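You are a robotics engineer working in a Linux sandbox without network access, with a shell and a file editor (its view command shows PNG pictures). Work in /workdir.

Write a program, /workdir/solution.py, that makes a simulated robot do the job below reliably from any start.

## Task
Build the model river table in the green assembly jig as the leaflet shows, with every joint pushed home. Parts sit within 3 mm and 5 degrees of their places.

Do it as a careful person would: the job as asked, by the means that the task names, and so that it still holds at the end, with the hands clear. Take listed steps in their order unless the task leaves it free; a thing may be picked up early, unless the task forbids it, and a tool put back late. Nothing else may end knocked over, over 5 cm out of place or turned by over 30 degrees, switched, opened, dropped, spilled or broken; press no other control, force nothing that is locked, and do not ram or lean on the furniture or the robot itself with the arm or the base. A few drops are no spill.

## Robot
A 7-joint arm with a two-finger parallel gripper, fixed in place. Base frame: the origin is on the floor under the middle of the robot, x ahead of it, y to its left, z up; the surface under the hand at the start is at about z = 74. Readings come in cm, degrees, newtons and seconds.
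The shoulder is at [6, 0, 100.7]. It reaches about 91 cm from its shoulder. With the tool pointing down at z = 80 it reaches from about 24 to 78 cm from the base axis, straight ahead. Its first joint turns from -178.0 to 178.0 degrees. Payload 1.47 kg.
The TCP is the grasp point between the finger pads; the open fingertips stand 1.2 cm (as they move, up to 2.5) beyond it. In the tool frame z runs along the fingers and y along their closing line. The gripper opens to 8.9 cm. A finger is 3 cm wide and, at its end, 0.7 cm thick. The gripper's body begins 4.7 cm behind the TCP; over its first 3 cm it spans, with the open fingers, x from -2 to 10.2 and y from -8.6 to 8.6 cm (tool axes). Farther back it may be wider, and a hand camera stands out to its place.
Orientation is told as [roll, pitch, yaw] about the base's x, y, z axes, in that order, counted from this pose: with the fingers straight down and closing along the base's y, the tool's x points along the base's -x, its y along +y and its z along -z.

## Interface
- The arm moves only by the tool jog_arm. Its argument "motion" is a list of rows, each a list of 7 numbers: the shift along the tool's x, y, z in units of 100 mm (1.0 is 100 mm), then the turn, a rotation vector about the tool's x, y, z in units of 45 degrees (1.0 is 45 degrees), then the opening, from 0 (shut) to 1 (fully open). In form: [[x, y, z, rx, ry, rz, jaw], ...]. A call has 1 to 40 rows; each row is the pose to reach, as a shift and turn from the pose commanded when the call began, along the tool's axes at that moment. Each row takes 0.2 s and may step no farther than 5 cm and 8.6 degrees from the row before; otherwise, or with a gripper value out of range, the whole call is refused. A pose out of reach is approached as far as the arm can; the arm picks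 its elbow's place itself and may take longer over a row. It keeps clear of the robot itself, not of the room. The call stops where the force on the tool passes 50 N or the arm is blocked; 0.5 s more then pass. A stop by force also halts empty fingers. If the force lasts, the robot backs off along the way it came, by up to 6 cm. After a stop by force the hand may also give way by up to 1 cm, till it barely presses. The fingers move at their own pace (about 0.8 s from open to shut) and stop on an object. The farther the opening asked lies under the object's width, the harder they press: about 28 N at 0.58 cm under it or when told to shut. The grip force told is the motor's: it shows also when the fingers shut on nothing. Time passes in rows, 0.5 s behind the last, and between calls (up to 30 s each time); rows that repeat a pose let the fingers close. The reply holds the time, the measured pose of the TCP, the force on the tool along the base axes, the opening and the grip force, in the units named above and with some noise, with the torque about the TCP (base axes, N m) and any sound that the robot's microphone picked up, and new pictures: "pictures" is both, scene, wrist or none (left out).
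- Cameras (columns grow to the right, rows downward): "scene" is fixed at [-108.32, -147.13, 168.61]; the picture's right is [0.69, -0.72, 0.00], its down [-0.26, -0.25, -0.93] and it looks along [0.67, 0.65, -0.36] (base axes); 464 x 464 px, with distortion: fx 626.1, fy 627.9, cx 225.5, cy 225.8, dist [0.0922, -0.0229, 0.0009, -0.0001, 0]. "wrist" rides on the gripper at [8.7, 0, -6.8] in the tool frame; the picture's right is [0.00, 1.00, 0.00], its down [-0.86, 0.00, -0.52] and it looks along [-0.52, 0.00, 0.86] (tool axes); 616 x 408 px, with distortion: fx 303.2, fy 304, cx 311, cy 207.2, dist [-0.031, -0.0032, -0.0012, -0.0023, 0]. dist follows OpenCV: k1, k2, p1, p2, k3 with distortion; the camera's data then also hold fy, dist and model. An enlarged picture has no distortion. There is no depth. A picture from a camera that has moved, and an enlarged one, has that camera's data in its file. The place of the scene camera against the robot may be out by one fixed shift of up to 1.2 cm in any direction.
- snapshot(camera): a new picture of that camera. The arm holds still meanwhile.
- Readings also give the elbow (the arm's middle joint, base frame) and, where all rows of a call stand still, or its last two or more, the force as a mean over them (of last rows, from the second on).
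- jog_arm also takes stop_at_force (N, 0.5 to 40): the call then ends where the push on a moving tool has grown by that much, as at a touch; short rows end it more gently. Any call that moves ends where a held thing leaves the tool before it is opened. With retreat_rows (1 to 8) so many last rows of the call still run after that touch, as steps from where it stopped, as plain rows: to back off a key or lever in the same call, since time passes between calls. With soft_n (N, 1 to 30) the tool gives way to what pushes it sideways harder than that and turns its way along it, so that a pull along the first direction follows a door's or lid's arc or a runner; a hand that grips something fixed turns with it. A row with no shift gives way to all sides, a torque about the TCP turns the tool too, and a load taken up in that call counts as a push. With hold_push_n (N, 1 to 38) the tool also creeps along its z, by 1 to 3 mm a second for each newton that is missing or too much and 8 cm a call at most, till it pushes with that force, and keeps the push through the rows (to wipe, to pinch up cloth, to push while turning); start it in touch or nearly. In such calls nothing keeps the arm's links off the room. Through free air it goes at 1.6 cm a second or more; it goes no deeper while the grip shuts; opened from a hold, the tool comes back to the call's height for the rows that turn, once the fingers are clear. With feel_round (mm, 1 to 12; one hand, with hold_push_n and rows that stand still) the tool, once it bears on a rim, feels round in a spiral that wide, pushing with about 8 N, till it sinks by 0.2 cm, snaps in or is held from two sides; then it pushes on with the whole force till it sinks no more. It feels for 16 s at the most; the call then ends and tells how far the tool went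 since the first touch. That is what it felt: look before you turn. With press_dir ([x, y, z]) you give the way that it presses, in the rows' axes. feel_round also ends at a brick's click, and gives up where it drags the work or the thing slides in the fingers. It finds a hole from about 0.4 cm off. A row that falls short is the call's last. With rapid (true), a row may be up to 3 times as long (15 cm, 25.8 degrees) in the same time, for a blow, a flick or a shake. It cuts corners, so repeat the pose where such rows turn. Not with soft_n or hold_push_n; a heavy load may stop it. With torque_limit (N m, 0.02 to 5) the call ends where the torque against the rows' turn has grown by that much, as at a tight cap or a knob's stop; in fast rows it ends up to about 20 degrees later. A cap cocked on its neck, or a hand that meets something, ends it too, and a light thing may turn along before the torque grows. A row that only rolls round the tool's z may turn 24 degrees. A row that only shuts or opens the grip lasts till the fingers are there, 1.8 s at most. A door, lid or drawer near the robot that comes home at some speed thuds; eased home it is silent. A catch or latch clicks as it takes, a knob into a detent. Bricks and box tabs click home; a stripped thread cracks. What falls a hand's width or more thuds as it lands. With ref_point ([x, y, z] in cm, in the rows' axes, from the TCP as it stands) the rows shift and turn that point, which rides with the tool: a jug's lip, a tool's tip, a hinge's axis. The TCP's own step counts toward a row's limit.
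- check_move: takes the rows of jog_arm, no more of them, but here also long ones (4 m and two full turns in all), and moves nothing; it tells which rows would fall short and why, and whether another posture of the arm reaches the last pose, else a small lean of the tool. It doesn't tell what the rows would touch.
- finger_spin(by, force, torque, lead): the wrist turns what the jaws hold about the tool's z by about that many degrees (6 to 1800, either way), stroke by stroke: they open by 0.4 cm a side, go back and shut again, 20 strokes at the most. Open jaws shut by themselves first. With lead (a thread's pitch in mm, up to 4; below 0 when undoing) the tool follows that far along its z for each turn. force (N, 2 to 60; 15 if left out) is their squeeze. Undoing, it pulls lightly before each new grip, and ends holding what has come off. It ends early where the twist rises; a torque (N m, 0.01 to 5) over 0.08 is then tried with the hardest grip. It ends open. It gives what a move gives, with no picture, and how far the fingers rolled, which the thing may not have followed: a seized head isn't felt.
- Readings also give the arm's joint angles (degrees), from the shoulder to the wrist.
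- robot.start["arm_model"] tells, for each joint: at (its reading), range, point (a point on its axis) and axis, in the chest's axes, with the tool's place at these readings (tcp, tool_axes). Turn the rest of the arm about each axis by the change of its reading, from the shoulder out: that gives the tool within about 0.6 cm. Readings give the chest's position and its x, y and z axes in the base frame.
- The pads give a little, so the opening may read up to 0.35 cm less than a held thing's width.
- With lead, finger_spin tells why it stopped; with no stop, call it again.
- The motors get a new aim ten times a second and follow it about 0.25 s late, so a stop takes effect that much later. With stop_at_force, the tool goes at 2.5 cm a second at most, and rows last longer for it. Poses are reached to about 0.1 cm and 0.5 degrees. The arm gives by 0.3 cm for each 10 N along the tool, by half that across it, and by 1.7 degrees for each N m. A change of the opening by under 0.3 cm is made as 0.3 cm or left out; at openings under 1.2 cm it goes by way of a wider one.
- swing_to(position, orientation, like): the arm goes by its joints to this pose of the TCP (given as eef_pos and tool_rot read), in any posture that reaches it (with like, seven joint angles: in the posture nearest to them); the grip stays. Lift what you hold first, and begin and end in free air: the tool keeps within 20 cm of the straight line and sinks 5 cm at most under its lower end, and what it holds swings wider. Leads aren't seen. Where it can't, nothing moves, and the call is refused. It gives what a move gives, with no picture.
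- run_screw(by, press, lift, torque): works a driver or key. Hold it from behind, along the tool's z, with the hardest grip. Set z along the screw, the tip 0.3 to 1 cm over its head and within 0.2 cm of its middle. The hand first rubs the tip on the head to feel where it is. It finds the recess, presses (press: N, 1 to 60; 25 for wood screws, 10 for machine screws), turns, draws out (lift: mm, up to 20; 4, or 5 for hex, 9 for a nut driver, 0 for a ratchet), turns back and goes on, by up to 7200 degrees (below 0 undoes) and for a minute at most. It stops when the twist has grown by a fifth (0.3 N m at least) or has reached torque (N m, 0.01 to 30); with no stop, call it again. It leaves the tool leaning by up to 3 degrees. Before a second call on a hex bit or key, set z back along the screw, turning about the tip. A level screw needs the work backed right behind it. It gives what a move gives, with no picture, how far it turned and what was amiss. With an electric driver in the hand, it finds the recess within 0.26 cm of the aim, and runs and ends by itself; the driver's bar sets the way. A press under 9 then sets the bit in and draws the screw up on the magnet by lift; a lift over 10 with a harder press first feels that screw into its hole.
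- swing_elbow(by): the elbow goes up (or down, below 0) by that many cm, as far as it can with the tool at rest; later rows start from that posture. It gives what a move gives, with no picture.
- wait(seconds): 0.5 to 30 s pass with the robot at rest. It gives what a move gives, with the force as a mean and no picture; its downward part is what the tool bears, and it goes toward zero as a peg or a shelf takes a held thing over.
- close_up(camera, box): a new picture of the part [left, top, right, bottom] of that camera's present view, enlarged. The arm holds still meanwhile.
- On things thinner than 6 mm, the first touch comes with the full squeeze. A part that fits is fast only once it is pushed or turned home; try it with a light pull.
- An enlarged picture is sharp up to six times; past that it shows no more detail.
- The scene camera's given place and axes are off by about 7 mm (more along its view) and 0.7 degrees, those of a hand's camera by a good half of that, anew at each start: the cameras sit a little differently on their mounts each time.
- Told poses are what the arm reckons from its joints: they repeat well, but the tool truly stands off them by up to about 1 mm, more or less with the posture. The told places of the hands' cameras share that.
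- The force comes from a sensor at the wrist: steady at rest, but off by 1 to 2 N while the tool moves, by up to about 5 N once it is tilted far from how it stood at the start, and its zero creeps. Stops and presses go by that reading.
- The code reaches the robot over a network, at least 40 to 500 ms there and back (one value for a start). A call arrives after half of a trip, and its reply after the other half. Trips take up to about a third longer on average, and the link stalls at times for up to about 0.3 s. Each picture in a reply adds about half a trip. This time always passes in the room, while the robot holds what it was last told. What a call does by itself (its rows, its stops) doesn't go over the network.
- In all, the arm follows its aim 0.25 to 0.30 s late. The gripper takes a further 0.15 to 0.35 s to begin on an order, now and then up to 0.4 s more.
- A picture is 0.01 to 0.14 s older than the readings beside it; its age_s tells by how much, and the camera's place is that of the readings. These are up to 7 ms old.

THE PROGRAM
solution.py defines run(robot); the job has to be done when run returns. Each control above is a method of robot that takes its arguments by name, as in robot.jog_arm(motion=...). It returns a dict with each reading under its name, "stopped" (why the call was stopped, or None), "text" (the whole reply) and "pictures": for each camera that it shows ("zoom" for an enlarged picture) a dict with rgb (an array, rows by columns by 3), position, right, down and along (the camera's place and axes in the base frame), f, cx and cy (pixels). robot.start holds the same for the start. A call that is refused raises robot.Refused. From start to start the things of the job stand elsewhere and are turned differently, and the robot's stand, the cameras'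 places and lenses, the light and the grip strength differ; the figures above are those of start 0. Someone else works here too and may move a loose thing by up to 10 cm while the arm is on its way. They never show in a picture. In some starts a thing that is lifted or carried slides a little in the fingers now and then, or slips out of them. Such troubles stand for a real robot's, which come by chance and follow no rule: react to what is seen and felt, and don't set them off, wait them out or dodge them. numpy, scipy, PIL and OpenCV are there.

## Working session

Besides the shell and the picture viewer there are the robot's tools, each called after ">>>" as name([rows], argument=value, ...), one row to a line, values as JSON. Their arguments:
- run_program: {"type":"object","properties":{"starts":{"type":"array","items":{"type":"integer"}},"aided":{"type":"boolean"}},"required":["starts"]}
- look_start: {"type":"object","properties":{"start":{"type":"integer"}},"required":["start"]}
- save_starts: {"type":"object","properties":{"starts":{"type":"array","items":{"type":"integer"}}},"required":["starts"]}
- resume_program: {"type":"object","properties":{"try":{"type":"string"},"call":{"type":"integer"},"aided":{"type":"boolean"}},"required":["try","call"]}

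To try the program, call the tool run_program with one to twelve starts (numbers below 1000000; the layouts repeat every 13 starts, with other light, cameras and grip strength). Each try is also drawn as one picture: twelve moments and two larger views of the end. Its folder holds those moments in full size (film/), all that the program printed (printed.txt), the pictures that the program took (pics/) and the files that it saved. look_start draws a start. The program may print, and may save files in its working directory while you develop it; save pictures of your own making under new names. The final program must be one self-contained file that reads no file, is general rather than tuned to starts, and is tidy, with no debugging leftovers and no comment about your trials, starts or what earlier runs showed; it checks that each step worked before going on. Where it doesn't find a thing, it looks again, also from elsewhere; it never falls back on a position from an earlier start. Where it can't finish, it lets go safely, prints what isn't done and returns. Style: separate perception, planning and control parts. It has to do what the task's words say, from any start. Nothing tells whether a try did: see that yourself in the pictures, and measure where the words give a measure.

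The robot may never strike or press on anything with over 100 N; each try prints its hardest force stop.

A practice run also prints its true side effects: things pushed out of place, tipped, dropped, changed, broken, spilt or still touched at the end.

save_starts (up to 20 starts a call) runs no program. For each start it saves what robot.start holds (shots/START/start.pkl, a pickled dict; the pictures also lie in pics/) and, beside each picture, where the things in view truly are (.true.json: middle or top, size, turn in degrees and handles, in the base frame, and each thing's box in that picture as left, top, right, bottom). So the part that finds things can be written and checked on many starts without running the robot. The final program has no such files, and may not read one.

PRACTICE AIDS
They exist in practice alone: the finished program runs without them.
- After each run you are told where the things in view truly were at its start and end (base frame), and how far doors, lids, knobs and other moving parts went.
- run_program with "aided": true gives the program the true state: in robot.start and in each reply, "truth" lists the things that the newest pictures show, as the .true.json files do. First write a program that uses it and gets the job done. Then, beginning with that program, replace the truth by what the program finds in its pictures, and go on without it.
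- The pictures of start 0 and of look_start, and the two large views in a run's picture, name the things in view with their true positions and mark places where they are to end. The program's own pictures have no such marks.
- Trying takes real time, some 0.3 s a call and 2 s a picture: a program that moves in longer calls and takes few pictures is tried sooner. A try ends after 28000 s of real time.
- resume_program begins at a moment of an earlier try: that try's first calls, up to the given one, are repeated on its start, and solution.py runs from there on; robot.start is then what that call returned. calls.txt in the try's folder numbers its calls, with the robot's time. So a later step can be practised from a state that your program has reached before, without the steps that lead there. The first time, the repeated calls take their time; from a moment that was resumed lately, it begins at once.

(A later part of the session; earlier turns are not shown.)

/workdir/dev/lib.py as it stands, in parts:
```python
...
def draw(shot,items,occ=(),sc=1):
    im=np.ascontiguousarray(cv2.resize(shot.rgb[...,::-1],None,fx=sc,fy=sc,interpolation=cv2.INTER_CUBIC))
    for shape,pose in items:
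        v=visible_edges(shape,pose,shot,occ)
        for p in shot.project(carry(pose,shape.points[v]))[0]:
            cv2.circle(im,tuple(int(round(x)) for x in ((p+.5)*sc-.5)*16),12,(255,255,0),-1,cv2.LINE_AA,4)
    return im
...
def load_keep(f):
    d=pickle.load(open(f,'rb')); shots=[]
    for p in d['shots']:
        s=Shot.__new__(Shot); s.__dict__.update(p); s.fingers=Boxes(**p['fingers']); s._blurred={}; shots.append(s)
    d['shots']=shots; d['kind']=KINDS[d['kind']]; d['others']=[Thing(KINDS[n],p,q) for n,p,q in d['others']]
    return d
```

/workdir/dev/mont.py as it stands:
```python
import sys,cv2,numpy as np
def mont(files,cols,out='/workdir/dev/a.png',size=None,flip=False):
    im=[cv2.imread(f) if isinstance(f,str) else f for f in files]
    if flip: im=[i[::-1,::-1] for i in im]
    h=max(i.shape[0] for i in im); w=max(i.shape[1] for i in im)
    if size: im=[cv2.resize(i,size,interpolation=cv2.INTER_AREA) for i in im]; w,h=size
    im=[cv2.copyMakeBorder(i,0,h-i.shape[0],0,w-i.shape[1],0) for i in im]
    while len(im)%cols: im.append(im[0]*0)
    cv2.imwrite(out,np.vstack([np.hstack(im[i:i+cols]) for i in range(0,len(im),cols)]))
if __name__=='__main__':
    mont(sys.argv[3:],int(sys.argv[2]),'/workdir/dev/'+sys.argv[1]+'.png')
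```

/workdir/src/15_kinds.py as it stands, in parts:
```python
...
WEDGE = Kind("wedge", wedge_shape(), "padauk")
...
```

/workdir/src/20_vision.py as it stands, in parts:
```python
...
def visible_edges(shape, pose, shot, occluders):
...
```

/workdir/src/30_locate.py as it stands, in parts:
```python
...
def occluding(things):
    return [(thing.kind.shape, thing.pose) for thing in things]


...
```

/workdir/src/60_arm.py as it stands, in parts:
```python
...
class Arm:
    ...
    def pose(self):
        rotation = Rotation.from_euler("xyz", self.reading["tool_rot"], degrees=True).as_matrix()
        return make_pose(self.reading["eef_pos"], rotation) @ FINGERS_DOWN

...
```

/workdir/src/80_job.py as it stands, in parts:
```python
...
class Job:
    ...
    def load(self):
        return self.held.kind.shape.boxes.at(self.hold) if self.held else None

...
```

```bash
cd /workdir; cat runs/012_start11/printed.txt | cut -c1-230; ls runs/012_start11 | head -80; cat dev/lib.py dev/show.py
```

```text
calibration 24 [ 0.17  0.27 -0.02  0.12 -0.06 -0.12] [ 50.82   3.22  74.92  -0.04  -0.06 -90.  ] [0.01 0.02 0.03]
==== step 0 foot t 89.8
found foot [-0.06 -0.02  0.01  0.    0.01 -0.13] 0.89 0.85
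at grip 0.0 4.2 [-0.05  0.03  0.03  0.04 -0.02 -0.1 ] None 0.61 0.53 [-0.02 -0.05  0.   -0.    0.02 -0.08]
shut 2.6 27.9 [-0.4 -0.2  0.1]
hold [-0.01  0.02 -0.01  0.   -0.02  0.23] 0.81 0.7 [-0.    0.02 -0.01  0.01 -0.02  0.23] 0.81 0.69 
hold [ 0.   -0.    0.    0.01  0.02  0.03] 0.86 0.82 [ 0.   -0.   -0.    0.03  0.05  0.03] 0.87 0.82 
steer [-0.02  0.03  0.01  0.06  0.11 -0.05]
down [-0.07  0.01 -0.03  0.06  0.01 -0.05] [-0.8 -0.7  3.6] [0.02, 0.05, 0.01] 2.6 []
pushed [-0.1   0.01 -0.04  0.06  0.21 -0.05] [-8.5  0.4 19.1] [0.01, 0.14, -0.02] 2.6 ['mean force: [-8.21, 0.36, 18.66]']
pulled [-0.03 -0.04 -0.02  0.06  0.21 -0.05] [ 0.3 -0.7  2.5] [-0.01, -0.1, -0.01] 2.6 []
pushed [-0.04 -0.03 -0.02  0.06  0.21 -0.05] [-0.9  0.   0.3] [-0.02, -0.11, -0.01] 2.6 ["stopped in row 6: the force on the tool changed by as much as was asked; the commanded pose now lies on the row's line, as far along as the 
hold [ 0.01  0.   -0.02  0.01 -0.1  -0.14] 0.84 0.76 [ 0.01  0.   -0.03  0.02 -0.18 -0.14] 0.84 0.77 
fitted foot [-0.01 -0.04 -0.06 -0.08  0.45  0.2 ] 0.83 0.71
==== step 1 foot t 156.6
found foot [ 0.07 -0.07  0.01  0.01  0.    0.  ] 0.82 0.72
at grip 0.0 4.2 [-0.06  0.01  0.01 -0.19  0.01 -0.08] None 0.66 0.57 [-0.03  0.    0.01  0.    0.01  0.03]
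shut 2.6 28.0 [-0.5  0.2 -0.1]
hold [-0.02 -0.   -0.02 -0.    0.02  0.2 ] 0.8 0.58 [-0.02 -0.   -0.02 -0.    0.05  0.21] 0.8 0.57 
hold [ 0.05 -0.    0.16 -0.01  0.13 -0.1 ] 0.81 0.76 [ 0.01 -0.    0.21 -0.02  0.04 -0.12] 0.84 0.8 
steer [ 0.01  0.01 -0.01 -0.05  0.12  0.02]
down [-0.07 -0.04  0.04 -0.15  0.12  0.02] [-0.6  0.2  0.1] [-0.01, -0.1, -0.01] 2.6 ["stopped in row 6: the force on the tool changed by as much as was asked; the commanded pose now lies on the row's line, as far along as the too
pushed [-0.12 -0.08  0.02 -0.15  0.32 -0.08] [-7.  -1.7 19.7] [-0.05, 0.15, -0.05] 2.6 ['mean force: [-6.83, -1.86, 18.16]']
pulled [-0.08 -0.04  0.03 -0.15  0.32  0.02] [0.2 1.  2.6] [0.04, -0.15, 0.01] 2.6 []
pushed [-0.04 -0.01  0.04 -0.15  0.22  0.02] [-0.3  0.1  0.3] [0.02, -0.13, -0.01] 2.6 ["stopped in row 6: the force on the tool changed by as much as was asked; the commanded pose now lies on the row's line, as far along as the t
hold [-0.02  0.    0.02 -0.02 -0.06  0.  ] 0.84 0.83 [-0.03  0.    0.04 -0.04 -0.19 -0.  ] 0.83 0.81 
fitted foot [ 0.03 -0.03 -0.01  0.08 -0.11  0.06] 0.88 0.76
==== step 2 foot rail t 223.7
found foot rail [-0.07 -0.03  0.04 -0.   -0.    0.  ] 0.94 0.88
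at grip 0.0 3.2 [-0.   -0.01  0.01  0.12  0.1  -0.06] None 0.84 0.77 [-0.01 -0.03 -0.01 -0.    0.01 -0.02]
shut 1.61 27.7 [-0.7  0.1  0.1]
hold [ 0.    0.   -0.01  0.01 -0.    0.11] 0.95 0.94 [ 0.01  0.   -0.07  0.02 -0.44  0.15] 0.95 0.92 
hold [ 0.   -0.01 -0.01  0.01 -0.04 -0.06] 0.75 0.56 [ 0.03 -0.01 -0.09  0.   -1.29 -0.03] 0.88 0.64 SLID
steer [-0.01  0.04  0.03  0.29 -0.03 -0.03]
down [ 0.03  0.06  0.19 -0.01 -0.33 -0.2 ] [-0.7  0.4  1.2] [-0.27, -0.11, -0.02] 1.61 ["stopped in row 14: the force on the tool changed by as much as was asked; the commanded pose now lies on the row's line, as far along as the 
pushed [-0.02  0.12  0.08  0.29  0.07 -0.01] [-7.6 -0.7 20.6] [-0.06, 0.14, -0.01] 1.61 ['mean force: [-7.49, -1.38, 18.11]']
pulled [ 0.    0.    0.09  0.19  0.07 -0.11] [0.8 0.4 2.7] [-0.04, -0.06, -0.02] 1.61 []
pushed [-0.02  0.01  0.09  0.09  0.07 -0.11] [-0.8  0.3  0.3] [-0.03, -0.05, -0.01] 1.61 ["stopped in row 6: the force on the tool changed by as much as was asked; the commanded pose now lies on the row's line, as far along as the
hold [ 0.02  0.   -0.02 -0.   -0.04  0.01] 0.74 0.54 [ 0.04  0.   -0.12 -0.01 -0.64 -0.02] 0.93 0.85 SLID
fitted foot rail [ 0.01 -0.05 -0.08 -0.54  0.02 -0.11] 0.97 0.45
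==== step 3 leg t 292.3
found leg [ 0.06 -0.09 -0.04 -0.   -0.01  0.01] 0.74 0.6
at grip 0.0 7.2 [ 0.03  0.01 -0.04 -0.11  0.1  -0.  ] None 0.58 0.39 [ 0.    0.05 -0.04  0.12  0.26  0.38]
shut 5.61 27.5 [-0.5  0.4 -0.3]
hold [-0.02  0.01  0.02  0.02 -0.11  0.06] 0.74 0.62 [-0.02  0.01  0.03  0.03 -0.16  0.07] 0.74 0.6 
hold [ 0.01  0.01  0.01 -0.01  0.03  0.07] 0.71 0.58 [-0.    0.01  0.01 -0.01  0.06  0.06] 0.71 0.55 
steer [ 0.01  0.01 -0.    0.04 -0.   -0.23]
down [ 0.06  0.01  0.01  0.14 -0.   -0.33] [-1.4  0.4  3.3] [-0.01, 0.02, -0.01] 5.61 []
pushed [ 0.36 -0.04 -0.07 -0.06 -0.4  -0.33] [-5.   0.2 20. ] [0.0, 0.23, 0.0] 5.61 ['mean force: [-4.87, 0.67, 18.14]']
pulled [ 0.32 -0.04 -0.08 -0.06 -0.5  -0.33] [ 0.2 -0.1  3.6] [-0.08, -0.17, 0.0] 5.61 []
pushed [ 0.34 -0.03 -0.09 -0.06 -0.4  -0.33] [-3.   0.2 12.7] [-0.02, 0.01, 0.0] 5.61 []
hold [-0.04  0.02 -0.03 -0.73 -0.04  0.49] 0.66 0.53 [ 0.   -0.01 -0.07 -1.02 -0.22  0.27] 0.76 0.68 SLID
fitted leg [-0.02  0.04 -0.02 -0.15  0.12 -0.01] 0.63 0.47
==== step 4 leg t 352.3
found leg [ 0.06 -0.07 -0.03  0.06 -0.14 -0.08] 0.72 0.59
at grip 0.0 7.2 [-0.02 -0.01 -0.03  0.16 -0.04  0.11] None 0.54 0.42 [ 0.04 -0.01 -0.02 -0.04 -0.04 -0.05]
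shut 5.61 28.0 [-0.4  0.4  0. ]
hold [-0.01 -0.02  0.01 -0.04 -0.01  0.26] 0.72 0.63 [-0.01 -0.02  0.01 -0.05  0.01  0.27] 0.72 0.61 
hold [ 0.15 -0.03  0.04 -0.03  0.14 -0.22] 0.48 0.29 [-0.02 -0.01  0.58  0.19 -0.11 -0.08] 0.69 0.51 SLID
steer [ 0.03 -0.06 -0.04  0.02 -0.3   0.08]
down [-0.02 -0.06  0.    0.02 -0.2   0.08] [-1.4  0.1  4.2] [-0.06, 0.02, -0.02] 5.61 []
pushed [-0.4  -0.23 -0.34 -0.18  0.39  0.08] [-4.4  0.  19.5] [0.03, 0.19, -0.04] 5.61 ['mean force: [-3.5, -0.06, 16.99]']
pulled [-0.33 -0.15 -0.34 -0.28  0.49  0.08] [0.4 0.7 5.7] [0.08, -0.22, -0.02] 5.61 []
pushed [-0.38 -0.14 -0.33  0.02  0.4   0.08] [-2.8 -0.3 16. ] [-0.11, 0.08, -0.04] 5.61 []
hold [-0.15 -0.04 -0.04  0.66 -0.19 -0.27] 0.41 0.2 [ 0.01  0.04 -0.34  1.34 -0.62  0.02] 0.75 0.6 SLID
fitted leg [-0.03  0.06  0.03  0.09 -0.07 -0.07] 0.7 0.51
==== step 5 stretcher t 415.2
found stretcher [ 0.04 -0.07 -0.01  0.    0.01 -0.01] 0.95 0.67
at grip 0.0 4.0 [ 0.   -0.01  0.04  0.1  -0.01 -0.11] None 0.87 0.6 [-0.01  0.02 -0.01  0.01 -0.    0.02]
shut 2.4 27.3 [-0.3  0.2 -0.2]
hold [-0.02 -0.02 -0.    0.02  0.03 -0.02] 0.96 0.79 [-0.02 -0.01 -0.01  0.05  0.23 -0.01] 0.95 0.64 
hold [-0.   -0.   -0.01  0.01  0.01  0.06] 0.88 0.79 [ 0.   -0.   -0.02  0.01  0.08  0.06] 0.87 0.65 
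steer [ 0.02  0.03 -0.01  0.06  0.02 -0.15]
down [ 0.02  0.02  0.05  0.06  0.02 -0.06] [-0.3  0.   0. ] [0.04, -0.04, -0.01] 2.4 ["stopped in row 39: the force on the tool changed by as much as was asked; the commanded pose now lies on the row's line, as far along as the to
pushed [-0.    0.11  0.02 -0.04  0.02 -0.06] [-6.6  0.1 18.6] [-0.04, 0.18, -0.04] 2.4 ['mean force: [-6.72, 0.01, 17.98]']
pulled [-0.08  0.01  0.05  0.06  0.12 -0.06] [ 0.  -0.4  0.1] [0.11, -0.06, -0.04] 2.4 []
pushed [-0.03  0.04  0.05  0.06  0.02  0.04] [-0.4  0.  -0.4] [0.05, -0.04, -0.01] 2.4 ["stopped in row 6: the force on the tool changed by as much as was asked; the commanded pose now lies on the row's line, as far along as the t
hold [ 0.01  0.   -0.01  0.03 -0.    0.01] 0.95 0.71 [ 0.01  0.   -0.02  0.08 -0.01  0.01] 0.95 0.65 
fitted stretcher [-0.11  0.02 -0.04 -1.27 -0.07  0.11] 0.91 0.55
==== step 6 wedge t 493.3
found wedge [ 0.05  0.05 -0.    0.08 -0.28 -0.05] 0.91 0.72
at grip 1.6 2.3 [ 0.    0.04  0.    0.28 -0.02  0.03] None 0.72 0.5 [ 0.04 -0.07 -0.01 -0.97 -0.28 -0.64]
shut 0.68 27.5 [-0.2  0.  -0.6]
hold [-0.    0.02  0.   -0.06 -0.01 -0.03] 0.88 0.85 [-0.06  0.02  0.07 -0.06 -0.09 -0.03] 0.87 0.72 
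hold [-0.   -0.01  0.    0.02 -0.01  0.  ] 0.78 0.65 [-0.07 -0.01  0.08  0.03 -0.17 -0.01] 0.82 0.59 
steer [ 0.03 -0.02 -0.01  0.03  0.03  0.06]
down [ 0.06 -0.03  0.33 -0.07  0.03  0.15] [-0.4 -0.3  0.1] [0.14, -0.05, -0.04] 0.68 ["stopped in row 19: the force on the tool changed by as much as was asked; the commanded pose now lies on the row's line, as far along as the t
felt [-0.01 -0.07 -0.32  0.03 -0.17  1.56] [ 0.1 -1.6  5.5] [-0.09, -0.03, -0.11] 0.68 ['mean force: [-1.62, -1.87, 7.11]', 'the tool went since the first touch: [0.05, -0.07, -0.6]']
down [ 0.01 -0.07 -0.31  0.13 -0.17  0.67] [-0.4 -2.7  5.5] [-0.15, -0.01, 0.01] 0.68 []
pushed [-0.15 -0.14 -0.46  0.13 -0.17  0.57] [-5.  -4.9 19.2] [-0.07, 0.23, 0.03] 0.68 ['mean force: [-4.8, -4.22, 18.11]']
pulled [-0.06 -0.08 -0.35  0.13  0.13  0.57] [-0.2 -4.4  5.5] [-0.29, 0.0, -0.03] 0.73 []
pushed [-0.12 -0.11 -0.33  0.42  0.13  0.61] [-1.4  0.1  2.4] [-0.04, 0.04, -0.01] 0.68 ["stopped in row 6: the force on the tool changed by as much as was asked; the commanded pose now lies on the row's line, as far along as the 
hold [-0.01 -0.   -0.01  0.   -0.01  0.  ] 0.5 0.66 [ 0.11  0.    0.02 -0.   -2.38  0.01] 0.9 0.82 SLID
fitted wedge [-0.09  0.14 -0.32  0.53  0.89 -0.2 ] 0.5 0.34
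==== step 7 wedge t 581.8
found wedge [ 0.04  0.07 -0.    0.12 -0.09 -0.04] 0.88 0.75
at grip 1.6 2.3 [ 0.01  0.02 -0.01  0.11  0.09 -0.06] None 0.74 0.64 [-0.04 -0.09 -0.01 -0.94 -0.07 -0.17]
shut 0.73 27.8 [-0.3  0.2 -0.2]
hold [-0.   -0.01  0.    0.02 -0.01  0.01] 0.73 0.68 [-0.07 -0.01  0.08  0.03 -0.2   0.  ] 0.83 0.72 SLID
hold [-0.    0.01 -0.   -0.02  0.   -0.01] 0.95 0.88 [-0.06  0.01  0.03 -0.03  0.4  -0.  ] 0.95 0.73 
steer [ 0.    0.01 -0.02  0.09 -0.22 -0.04]
down [ 0.16  0.06 -0.06 -0.01 -0.32 -0.25] [-0.9 -2.8  3.7] [-0.29, -0.01, -0.02] 0.68 []
pushed [-0.3   0.24 -0.67  0.29  0.28 -0.02] [-4.5  2.2 19.1] [-0.1, 0.21, -0.08] 0.73 ['mean force: [-3.84, 0.43, 17.13]']
pulled [-0.17  0.09 -0.65  0.19  0.69  0.17] [-0.1  2.7  3.6] [0.19, -0.01, -0.01] 0.68 []
pushed [-0.24  0.17 -0.69  0.29  0.28 -0.02] [-2.1  2.3 12.5] [-0.09, 0.07, -0.05] 0.68 []
hold [ 0.  0.  0.  0.  0. -0.] 0.37 0.58 [ 0.08  0.    0.09  0.    0.21 -0.  ] 0.89 0.8 SLID
fitted wedge [-0.09  0.01 -0.31 -0.46 -0.48  0.12] 0.45 0.27
==== step 8 bearer t 651.0
found bearer [ 0.   -0.06 -0.02  0.    0.   -0.05] 0.64 0.57
at grip 0.0 4.2 [-0.04  0.05 -0.02  0.07  0.1   0.12] None 0.55 0.51 [-0.   -0.02  0.01  0.    0.01 -0.07]
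shut 2.6 27.6 [-0.2  0.1 -0.2]
hold [-0.03  0.03 -0.01  0.    0.02  0.16] 0.63 0.54 [-0.03  0.03 -0.02  0.01  0.05  0.16] 0.64 0.54 
hold [0.01 0.01 0.   0.   0.03 0.04] 0.63 0.5 [0.01 0.01 0.   0.01 0.07 0.03] 0.63 0.5 
steer [ 0.02 -0.04 -0.01 -0.1  -0.17 -0.06]
down [-0.06 -0.01 -0.02 -0.1  -0.17 -0.06] [-1.4  0.2  3.8] [0.0, 0.02, -0.02] 2.6 []
pushed [-0.32  0.03 -0.11 -0.1   0.43 -0.06] [-3.   0.7 19.5] [-0.02, 0.1, -0.02] 2.6 ['mean force: [-3.75, 0.62, 17.93]']
pulled [-0.27  0.01 -0.08 -0.    0.53 -0.06] [0.2 0.1 5.1] [-0.03, -0.21, -0.02] 2.6 []
pushed [-0.33  0.02 -0.1  -0.    0.43 -0.06] [-2.4  0.3 14.5] [-0.01, 0.04, -0.02] 2.6 []
hold [ 0.06  0.02 -0.   -0.02 -0.12 -0.11] 0.43 0.2 [ 0.07  0.01 -0.05  0.01 -2.03  0.04] 0.66 0.52 SLID
fitted bearer [-0.05  0.11 -0.05 -0.06  1.1  -0.01] 0.82 0.7
==== step 9 bearer t 724.5
found bearer [-0.1   0.02 -0.02  0.   -0.   -0.04] 0.69 0.64
at grip 0.0 4.2 [-0.   -0.03 -0.04 -0.04 -0.12 -0.01] None 0.55 0.5 [ 0.01  0.    0.    0.01  0.01 -0.05]
shut 2.6 27.9 [-0.4 -0.1  0. ]
hold [ 0.01 -0.04  0.   -0.05  0.02  0.34] 0.68 0.6 [ 0.01 -0.05 -0.   -0.11  0.06  0.35] 0.69 0.61 
hold [ 0.   -0.   -0.   -0.05 -0.04 -0.06] 0.65 0.54 [ 0.   -0.    0.   -0.09 -0.07 -0.06] 0.65 0.54 
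steer [ 0.03  0.04  0.02  0.19  0.09 -0.01]
down [-0.03 -0.01 -0.01  0.19 -0.01 -0.11] [-1.2 -0.2  3.7] [0.02, 0.1, -0.04] 2.6 []
pushed [-0.39 -0.13 -0.09  0.09  0.68 -0.11] [-3.7 -1.  20.5] [-0.03, 0.14, -0.04] 2.6 ['mean force: [-3.91, -0.88, 17.96]']
pulled [-0.27 -0.05 -0.06  0.09  0.78 -0.01] [1.  0.  5.1] [0.1, -0.22, -0.02] 2.6 []
pushed [-0.36 -0.07 -0.08 -0.01  0.68 -0.11] [-2.2  0.  15.4] [0.02, -0.01, -0.04] 2.6 []
hold [ 0.07  0.01 -0.01  0.01 -0.07 -0.4 ] 0.43 0.21 [ 0.08 -0.01 -0.06 -0.08 -2.3  -0.1 ] 0.66 0.51 SLID
fitted bearer [-0.05  0.12  0.01  0.03 -0.97  0.24] 0.81 0.75
==== step 10 walnut half t 790.7
found walnut half [ 0.09 -0.01 -0.09  0.   -0.02  0.08] 0.86 0.79
at grip 0.0 6.57 [ 0.04  0.01 -0.01  0.    0.22 -0.07] None 0.71 0.54 [ 0.02 -0.02 -0.01 -0.    0.    0.04]
shut 4.95 27.6 [-0.1  0.1 -0.3]
hold [ 0.01  0.04  0.    0.03 -0.03  0.21] 0.94 0.78 [ 0.01  0.04 -0.    0.1  -0.09  0.2 ] 0.93 0.67 
hold [-0.   -0.    0.   -0.04  0.08  0.09] 0.93 0.81 [-0.   -0.    0.01 -0.08  0.34  0.13] 0.92 0.71 
steer [ 0.    0.04  0.03 -0.23  0.02  0.04]
down [ 0.02  0.05 -0.06 -0.23  0.02  0.05] [ 0.5 -0.1  2.2] [-0.02, 0.06, -0.02] 4.95 []
pushed [-0.01  0.53 -0.44  0.37  0.43  0.25] [ 3.2 -0.9 18. ] [0.25, 0.33, 0.08] 4.99 ['mean force: [2.45, -0.66, 15.12]']
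pulled [-0.01  0.34 -0.4   0.37  0.23 -0.05] [ 3.1 -0.4  6.1] [0.14, -0.07, -0.04] 4.99 []
pushed [-0.01  0.5  -0.47 -0.03  0.42  0.15] [ 1.9 -0.8 15.1] [0.23, 0.4, 0.05] 4.99 []
hold [-0.02 -0.02 -0.04 -0.01  0.08  0.5 ] 0.59 0.45 [-0.09 -0.01 -0.11 -0.16  1.19  0.85] 0.72 0.44 SLID
fitted walnut half [ 0.05  0.45 -0.24 10.05  2.6  -1.39] 0.31 0.12
==== step 11 walnut half t 857.4
found walnut half [ 0.12 -0.01 -0.1   0.   -0.05  0.19] 0.87 0.83
at grip 0.0 6.57 [ 0.01 -0.02  0.01 -0.02 -0.32  0.06] None 0.74 0.55 [ 0.03  0.    0.02 -0.    0.    0.03]
shut 4.95 27.8 [-0.2 -0.8  0.2]
hold [-0.    0.02 -0.03  0.05  0.    0.25] 0.93 0.87 [-0.    0.03 -0.06  0.01 -0.34  0.16] 0.92 0.79 
hold [-0.01  0.01 -0.01 -0.04  0.07  0.12] 0.86 0.61 [-0.   -0.    0.01 -0.13  0.34  0.18] 0.85 0.72 
steer [ 0.01  0.02  0.02 -0.26 -0.06  0.11]
down [ 0.02  0.    1.93 -0.26 -0.06  0.12] [-0.1  0.  -1.3] [0.07, -0.04, -0.01] 4.95 ["stopped in row 3: the force on the tool changed by as much as was asked; the commanded pose now lies on the row's line, as far along as the to
felt [ 0.03  0.05 -0.09 -0.36  0.24 -0.38] [-2.7  0.2  6.9] [-0.03, 0.04, 0.3] 4.95 ['mean force: [-2.12, -0.24, 5.58]', 'the tool went since the first touch: [-0.01, 0.03, -0.04]']
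down [ 0.02  0.02 -0.09 -0.36  0.24 -0.28] [-4.1 -0.1  9.2] [-0.06, 0.03, 0.34] 4.95 []
pushed [ 0.   -0.03 -0.08 -0.26  0.54 -0.38] [-9.2 -0.5 19.2] [-0.19, 0.21, 0.3] 4.95 ['mean force: [-8.41, -0.41, 17.87]']
pulled [-0.05  0.04 -0.07 -0.26  0.44 -0.68] [-0.2  1.   2.5] [-0.11, -0.07, 0.19] 4.95 []
pushed [-0.04  0.09 -0.06  0.14  0.44 -0.89] [0.5 0.3 0.4] [-0.07, -0.05, 0.13] 4.95 ["stopped in row 6: the force on the tool changed by as much as was asked; the commanded pose now lies on the row's line, as far along as the too
hold [-0.07  0.01 -0.05 -0.04  0.21  0.26] 0.87 0.71 [-0.13  0.01 -0.05 -0.05  0.74  0.28] 0.88 0.78 
fitted walnut half [ 0.09  0.01 -0.11 -0.37  0.09 -0.81] 0.56 0.36
==== step 12 river t 943.7
found river [ 0.08  0.01  0.01  0.   -0.01  0.03] 0.85 0.81
at grip 0.0 5.86 [0.02 0.03 0.03 0.08 0.03 0.06] None 0.83 0.66 [-0.01 -0.01 -0.04  0.01  0.01 -0.12]
shut 4.29 27.3 [ 0.4  0.4 -0.2]
hold [-0.03 -0.01  0.01 -0.06  0.03  0.09] 0.88 0.66 [-0.13 -0.    0.03  0.12  0.56 -0.14] 0.88 0.6 
hold [-0.03  0.01  0.01 -0.11  0.01  0.02] 0.82 0.54 [-0.08 -0.    0.03 -0.32  0.16 -0.05] 0.88 0.57 
steer [-0.02 -0.01  0.03  0.18 -0.12  0.13]
down [ 0.03  0.05 -0.16  0.18 -0.12  0.11] [-0.1  0.9 -0.2] [0.01, 0.05, 0.0] 4.29 []
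hold [ 0.01  0.    0.02 -0.1   0.02 -0.  ] 0.9 0.68 [ 0.02 -0.01 -0.   -0.26  0.41 -0.15] 0.92 0.7 
fitted river [ 0.11  0.06 -0.08 -0.94  0.06 -0.84] 0.88 0.71
calls.txt
film
film.png
k001_found_foot.pkl
k002_hold_foot.pkl
k003_hold_foot.pkl
k004_hold_foot.pkl
k005_inspect_foot.pkl
k006_found_foot.pkl
k007_hold_foot.pkl
k008_hold_foot.pkl
k009_hold_foot.pkl
k010_inspect_foot.pkl
k011_found_footrail.pkl
k012_hold_footrail.pkl
k013_hold_footrail.pkl
k014_hold_footrail.pkl
k015_inspect_footrail.pkl
k016_found_leg.pkl
k017_hold_leg.pkl
k018_hold_leg.pkl
k019_hold_leg.pkl
k020_inspect_leg.pkl
k021_found_leg.pkl
k022_hold_leg.pkl
k023_hold_leg.pkl
k024_hold_leg.pkl
k025_inspect_leg.pkl
k026_found_stretcher.pkl
k027_hold_stretcher.pkl
k028_hold_stretcher.pkl
k029_hold_stretcher.pkl
k030_inspect_stretcher.pkl
k031_found_wedge.pkl
k032_hold_wedge.pkl
k033_hold_wedge.pkl
k034_hold_wedge.pkl
k035_inspect_wedge.pkl
k036_found_wedge.pkl
k037_hold_wedge.pkl
k038_hold_wedge.pkl
k039_hold_wedge.pkl
k040_inspect_wedge.pkl
k041_found_bearer.pkl
k042_hold_bearer.pkl
k043_hold_bearer.pkl
k044_hold_bearer.pkl
k045_inspect_bearer.pkl
k046_found_bearer.pkl
k047_hold_bearer.pkl
k048_hold_bearer.pkl
k049_hold_bearer.pkl
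k050_inspect_bearer.pkl
k051_found_walnuthalf.pkl
k052_hold_walnuthalf.pkl
k053_hold_walnuthalf.pkl
k054_hold_walnuthalf.pkl
k055_inspect_walnuthalf.pkl
k056_found_walnuthalf.pkl
k057_hold_walnuthalf.pkl
k058_hold_walnuthalf.pkl
k059_hold_walnuthalf.pkl
k060_inspect_walnuthalf.pkl
k061_found_river.pkl
k062_hold_river.pkl
k063_hold_river.pkl
k064_hold_river.pkl
k065_inspect_river.pkl
pics
printed.txt
solution.py
import glob,sys,pickle,time
sys.path.insert(0,'/workdir/dev')
exec(''.join(open(f).read() for f in sorted(glob.glob('/workdir/src/[0-9]*.py'))))
from mont import mont
np.set_printoptions(precision=3,suppress=True,linewidth=160)
X11=pose_of([0.189,0.375,-0.101,0.3,-0.11,-0.222])
def pk(f): return list(pickle.load(open(f,'rb'))['pictures'].values())[0]
def LS(n,ids,run='007_start11'): return [Shot(pk(f'/workdir/runs/{run}/{n}_{i}.pkl'),X11,8.88) for i in ids]
def draw(shot,items,occ=(),sc=1):
    im=np.ascontiguousarray(cv2.resize(shot.rgb[...,::-1],None,fx=sc,fy=sc,interpolation=cv2.INTER_CUBIC))
    for shape,pose in items:
        v=visible_edges(shape,pose,shot,occ)
        for p in shot.project(carry(pose,shape.points[v]))[0]:
            cv2.circle(im,tuple(int(round(x)) for x in ((p+.5)*sc-.5)*16),12,(255,255,0),-1,cv2.LINE_AA,4)
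    return im
def edge_report(shape,pose,shots,occ=(),sym=True):
    rows={}
    for shot in shots:
        v=visible_edges(shape,pose,shot,occ)
        if v.sum()<8: continue
        m=match_edges(shape,pose,np.eye(4),shot,v,0.08)
        tan={tuple(p):t for p,t in zip(shape.points,shape.tangents)}
        for p,o,s,sl in zip(m.points,m.offsets,m.strengths,m.slopes):
            t=tan[tuple(p)]; ax=np.argmax(np.abs(t))
            if abs(t[ax])<0.999: key=('slant',)
            else: key=('xyz'[ax],)+tuple(np.round(np.abs(np.delete(p,ax)),2))
            k=np.argmin(np.abs(o)+10*(s<0.2))
            sg=np.sign(p+1e-9)
            if s[k]>0.2 and abs(o[k])<0.12: rows.setdefault(key,[]).append((*(sl[:3]*sg),o[k]))
    for k,r in sorted(rows.items(),key=str):
        r=np.array(r)
        if len(r)>6:
            d=np.linalg.solve(r[:,:3].T@r[:,:3]+0.03*len(r)*np.eye(3),r[:,:3].T@r[:,3])
            print('   ',k[0],np.array(k[1:]),len(r),d, ' <<<' if np.abs(d).max()>0.015 else '')
def survey_shots(s,run='010',X=np.eye(4)):
    d=pickle.load(open(f'/workdir/runs/{run}_start{s}/survey.pkl','rb'))
    out=[]
    for r in d['views']:
        out.append(Shot(r['pictures']['wrist'],X,r['finger_gap']))
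    th={}
    for r in [d['start']]+d['views']:
        for t in r['truth']: th[(t['name'],tuple(t['centre']))]=t
    return out,list(th.values())
KINDS = {k.name: k for k in (FOOT, RAIL, LEG, STRETCHER, WEDGE, BEARER, WALNUT, RIVER, JIG, HOLDER, LEAFLET)}
def load_world(s):
    w=World(); w.things=[Thing(KINDS[n],p) for n,p in pickle.load(open(f'/workdir/dev/world{s}.pkl','rb'))]
    for t in w.things:
        z={JIG:74.9,LEG:74.8,WEDGE:74.8}.get(t.kind,74)
        t.pose=shift(*t.pose[:2,3],z)@turn(z=heading(t.pose[:3,0]))
    w.jig=w.things[0]; w.jig.seat=w.jig.pose
    k=Kinematics(pickle.load(open(f'/workdir/shots/{s}/start.pkl','rb')))
    return w,Planner(k,w)
def load_keep(f):
    d=pickle.load(open(f,'rb')); shots=[]
    for p in d['shots']:
        s=Shot.__new__(Shot); s.__dict__.update(p); s.fingers=Boxes(**p['fingers']); s._blurred={}; shots.append(s)
    d['shots']=shots; d['kind']=KINDS[d['kind']]; d['others']=[Thing(KINDS[n],p,q) for n,p,q in d['others']]
    return d
from lib import *
ims=[]
for f in sys.argv[3:]:
    f,*idx=f.split(':'); f=glob.glob(f'/workdir/runs/{sys.argv[1]}/k{int(f):03d}*.pkl')[0]; d=load_keep(f)
    for i,s in enumerate(d['shots']):
        if idx and str(i) not in idx[0]: continue
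        im=draw(s,[(d['kind'].shape,d['pose'])],occluding(d['others']))
        cv2.putText(im,f.split('/')[-1][:-4]+f' {i}',(5,15),0,.5,(0,255,255),1); ims.append(im)
mont(ims,int(sys.argv[2]))
```

View /workdir/runs/012_start11/film.png

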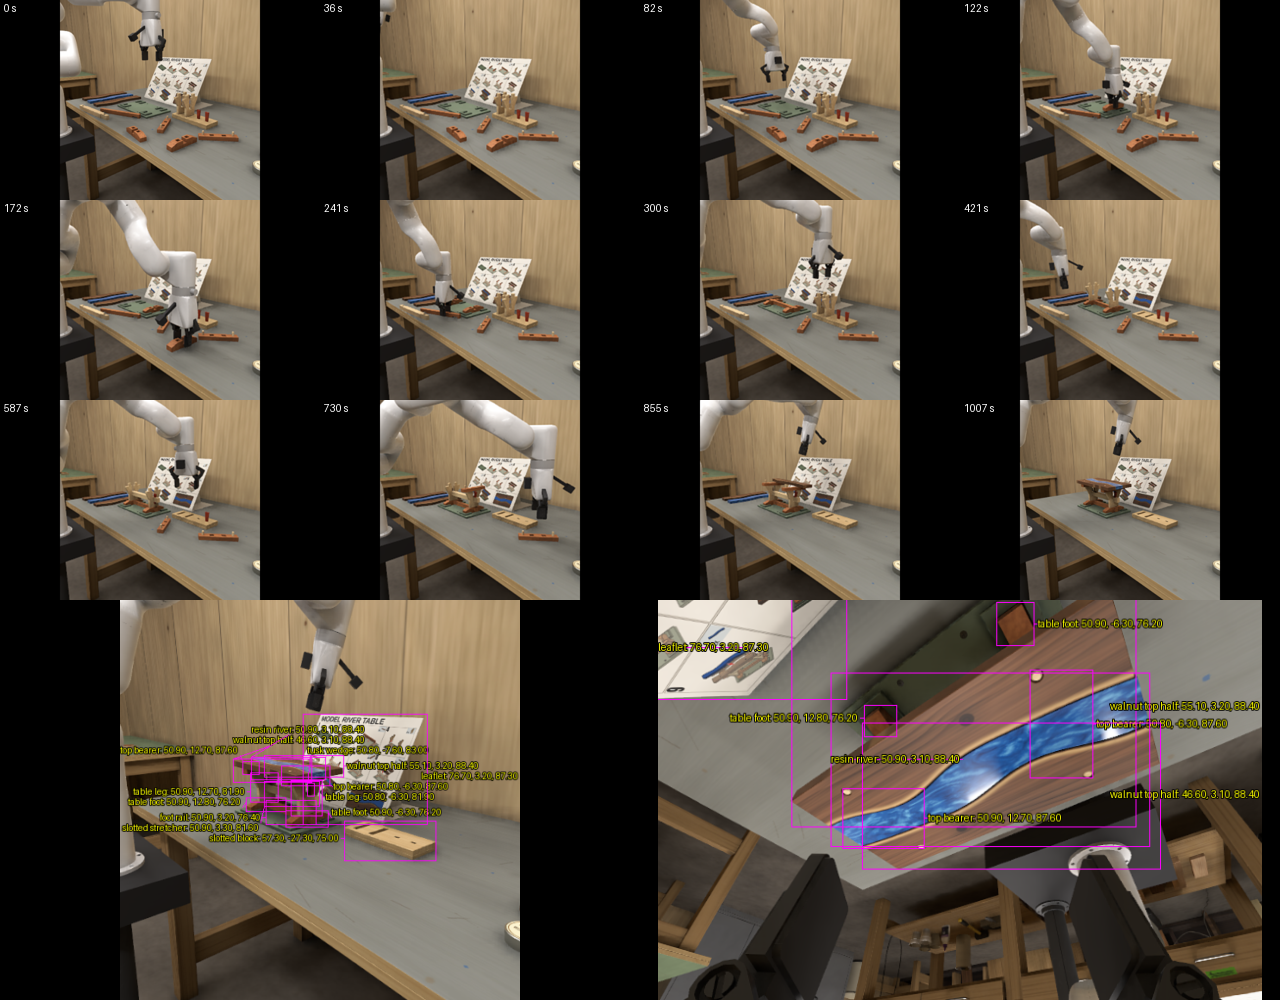

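```bash
cd /workdir; python3 - <<'E'
import json,glob
for f in sorted(glob.glob('shots/11/pics/*.true.json')):
    d=json.load(open(f))
    items=d if isinstance(d,list) else d.get('things',d)
    for t in items: print({k:v for k,v in t.items() if k not in('box',)})
    print()
E
python3 dev/show.py 012_start11 3 35 40; ls runs/012_start11/film; tail -3 runs/012_start11/calls.txt | cut -c1-200
```

```text
{'name': 'table foot', 'centre': [36.2, -40.1, 75.3], 'size': [2.6, 12.0, 2.6], 'yaw': 88.0, 'tilt': 0, 'foot_top_z': [74.0, 76.6]}
{'name': 'table leg', 'centre': [57.3, -19.8, 80.5], 'size': [1.2, 9.4, 11.4], 'yaw': -90.0, 'tilt': 0, 'foot_top_z': [74.8, 86.1]}
{'name': 'tusk wedge', 'centre': [57.3, -30.1, 77.4], 'size': [1.7, 0.7, 5.2], 'yaw': -90.0, 'tilt': 0, 'foot_top_z': [74.8, 80.0]}
{'name': 'top bearer', 'centre': [42.6, -23.8, 75.6], 'size': [2.6, 13.6, 3.2], 'yaw': 124.0, 'tilt': 0, 'foot_top_z': [74.0, 77.2]}
{'name': 'walnut top half', 'centre': [48.3, 25.2, 74.8], 'size': [30.0, 6.3, 1.6], 'yaw': 0.0, 'tilt': 0, 'foot_top_z': [74.0, 75.6]}
{'name': 'table foot', 'centre': [28.5, -23.2, 75.3], 'size': [2.6, 12.0, 2.6], 'yaw': 173.0, 'tilt': 0, 'foot_top_z': [74.0, 76.6]}
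{'name': 'table leg', 'centre': [57.3, -24.8, 80.5], 'size': [1.2, 9.4, 11.4], 'yaw': -90.0, 'tilt': 0, 'foot_top_z': [74.8, 86.1]}
{'name': 'tusk wedge', 'centre': [57.3, -34.5, 77.4], 'size': [1.7, 0.7, 5.2], 'yaw': -90.0, 'tilt': 0, 'foot_top_z': [74.8, 80.0]}
{'name': 'top bearer', 'centre': [49.4, -45.1, 75.6], 'size': [2.6, 13.6, 3.2], 'yaw': -135.0, 'tilt': 0, 'foot_top_z': [74.0, 77.2]}
{'name': 'walnut top half', 'centre': [48.3, 43.2, 74.8], 'size': [30.0, 6.3, 1.6], 'yaw': 0.0, 'tilt': 0, 'foot_top_z': [74.0, 75.6]}
{'name': 'foot rail', 'centre': [36.3, 3.0, 75.0], 'size': [24.0, 1.6, 2.0], 'yaw': -67.0, 'tilt': 0, 'foot_top_z': [74.0, 76.1]}
{'name': 'slotted stretcher', 'centre': [27.1, 13.6, 75.1], 'size': [27.0, 2.4, 2.2], 'yaw': 96.0, 'tilt': 0, 'foot_top_z': [74.0, 76.2]}
{'name': 'resin river', 'centre': [48.3, 34.7, 74.8], 'size': [30.0, 5.5, 1.6], 'yaw': 0.0, 'tilt': 0, 'foot_top_z': [74.0, 75.6]}
{'name': 'slotted block', 'centre': [57.3, -27.3, 75.0], 'size': [20.0, 8.0, 2.0], 'yaw': -90.0, 'tilt': 0, 'foot_top_z': [74.0, 76.0]}
{'name': 'leaflet', 'centre': [76.7, 3.2, 87.3], 'size': [42.0, 19.3, 26.5], 'yaw': -90.0, 'tilt': 0, 'foot_top_z': [74.0, 100.5]}

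{'name': 'table foot', 'centre': [36.2, -40.1, 75.3], 'size': [2.6, 12.0, 2.6], 'yaw': 88.0, 'tilt': 0, 'foot_top_z': [74.0, 76.6]}
{'name': 'table leg', 'centre': [57.3, -19.8, 80.5], 'size': [1.2, 9.4, 11.4], 'yaw': -90.0, 'tilt': 0, 'foot_top_z': [74.8, 86.1]}
{'name': 'tusk wedge', 'centre': [57.3, -30.1, 77.4], 'size': [1.7, 0.7, 5.2], 'yaw': -90.0, 'tilt': 0, 'foot_top_z': [74.8, 80.0]}
{'name': 'top bearer', 'centre': [42.6, -23.8, 75.6], 'size': [2.6, 13.6, 3.2], 'yaw': 124.0, 'tilt': 0, 'foot_top_z': [74.0, 77.2]}
{'name': 'walnut top half', 'centre': [48.3, 25.2, 74.8], 'size': [30.0, 6.3, 1.6], 'yaw': 0.0, 'tilt': 0, 'foot_top_z': [74.0, 75.6]}
{'name': 'table foot', 'centre': [28.5, -23.2, 75.3], 'size': [2.6, 12.0, 2.6], 'yaw': 173.0, 'tilt': 0, 'foot_top_z': [74.0, 76.6]}
{'name': 'table leg', 'centre': [57.3, -24.8, 80.5], 'size': [1.2, 9.4, 11.4], 'yaw': -90.0, 'tilt': 0, 'foot_top_z': [74.8, 86.1]}
{'name': 'tusk wedge', 'centre': [57.3, -34.5, 77.4], 'size': [1.7, 0.7, 5.2], 'yaw': -90.0, 'tilt': 0, 'foot_top_z': [74.8, 80.0]}
{'name': 'top bearer', 'centre': [49.4, -45.1, 75.6], 'size': [2.6, 13.6, 3.2], 'yaw': -135.0, 'tilt': 0, 'foot_top_z': [74.0, 77.2]}
{'name': 'walnut top half', 'centre': [48.3, 43.2, 74.8], 'size': [30.0, 6.3, 1.6], 'yaw': 0.0, 'tilt': 0, 'foot_top_z': [74.0, 75.6]}
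{'name': 'foot rail', 'centre': [36.3, 3.0, 75.0], 'size': [24.0, 1.6, 2.0], 'yaw': -67.0, 'tilt': 0, 'foot_top_z': [74.0, 76.1]}
{'name': 'slotted stretcher', 'centre': [27.1, 13.6, 75.1], 'size': [27.0, 2.4, 2.2], 'yaw': 96.0, 'tilt': 0, 'foot_top_z': [74.0, 76.2]}
{'name': 'resin river', 'centre': [48.3, 34.7, 74.8], 'size': [30.0, 5.5, 1.6], 'yaw': 0.0, 'tilt': 0, 'foot_top_z': [74.0, 75.6]}
{'name': 'slotted block', 'centre': [57.3, -27.3, 75.0], 'size': [20.0, 8.0, 2.0], 'yaw': -90.0, 'tilt': 0, 'foot_top_z': [74.0, 76.0]}
{'name': 'leaflet', 'centre': [76.7, 3.2, 87.3], 'size': [42.0, 19.3, 26.5], 'yaw': -90.0, 'tilt': 0, 'foot_top_z': [74.0, 100.5]}

00_0s.png
01_36s.png
02_82s.png
03_122s.png
04_172s.png
05_241s.png
06_300s.png
07_421s.png
08_587s.png
09_730s.png
10_855s.png
11_1007s.png
727 1007.2 s close_up
728 1007.3 s close_up
729 1007.4 s close_up
```

View /workdir/dev/a.png

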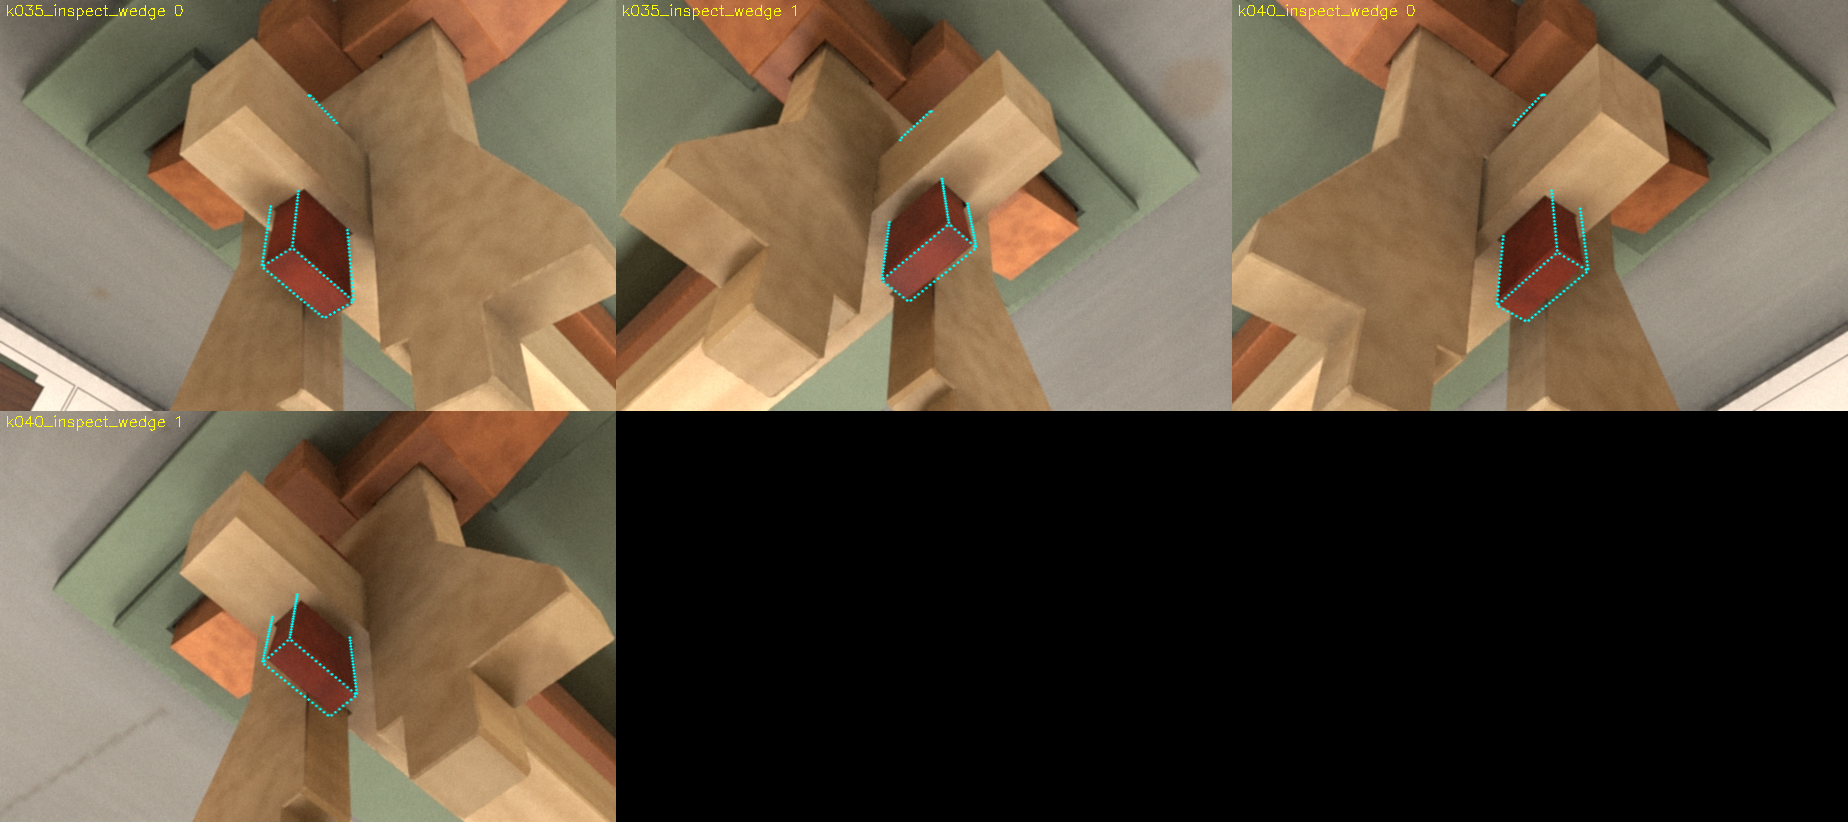

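```bash
cd /workdir; cat > dev/t10.py <<'E'
from lib import *
ims=[]
for n in (40,41,42,43,44,45,48,49,50,53,55,60,65):
    f=glob.glob(f'/workdir/runs/012_start11/k{n:03d}*.pkl')[0]; d=load_keep(f)
    ws=[t for t in d['others'] if t.kind is WEDGE]
    for w in ws:
        for i,s in enumerate(d['shots']):
            occ=occluding([t for t in d['others'] if t is not w])+[(d['kind'].shape,d['pose'])]
            v=visible_edges(WEDGE.shape,w.pose,s,occ)
            if v.sum()>25:
                im=draw(s,[(WEDGE.shape,w.pose)],occ)
                cv2.putText(im,f.split('/')[-1][:-4]+f' {i} y={w.pose[1,3]:.0f}',(5,15),0,.5,(0,255,255),1); ims.append(im)
print(len(ims))
mont(ims[:12],3)
E
cd dev; python3 t10.py
```

```text
9
```

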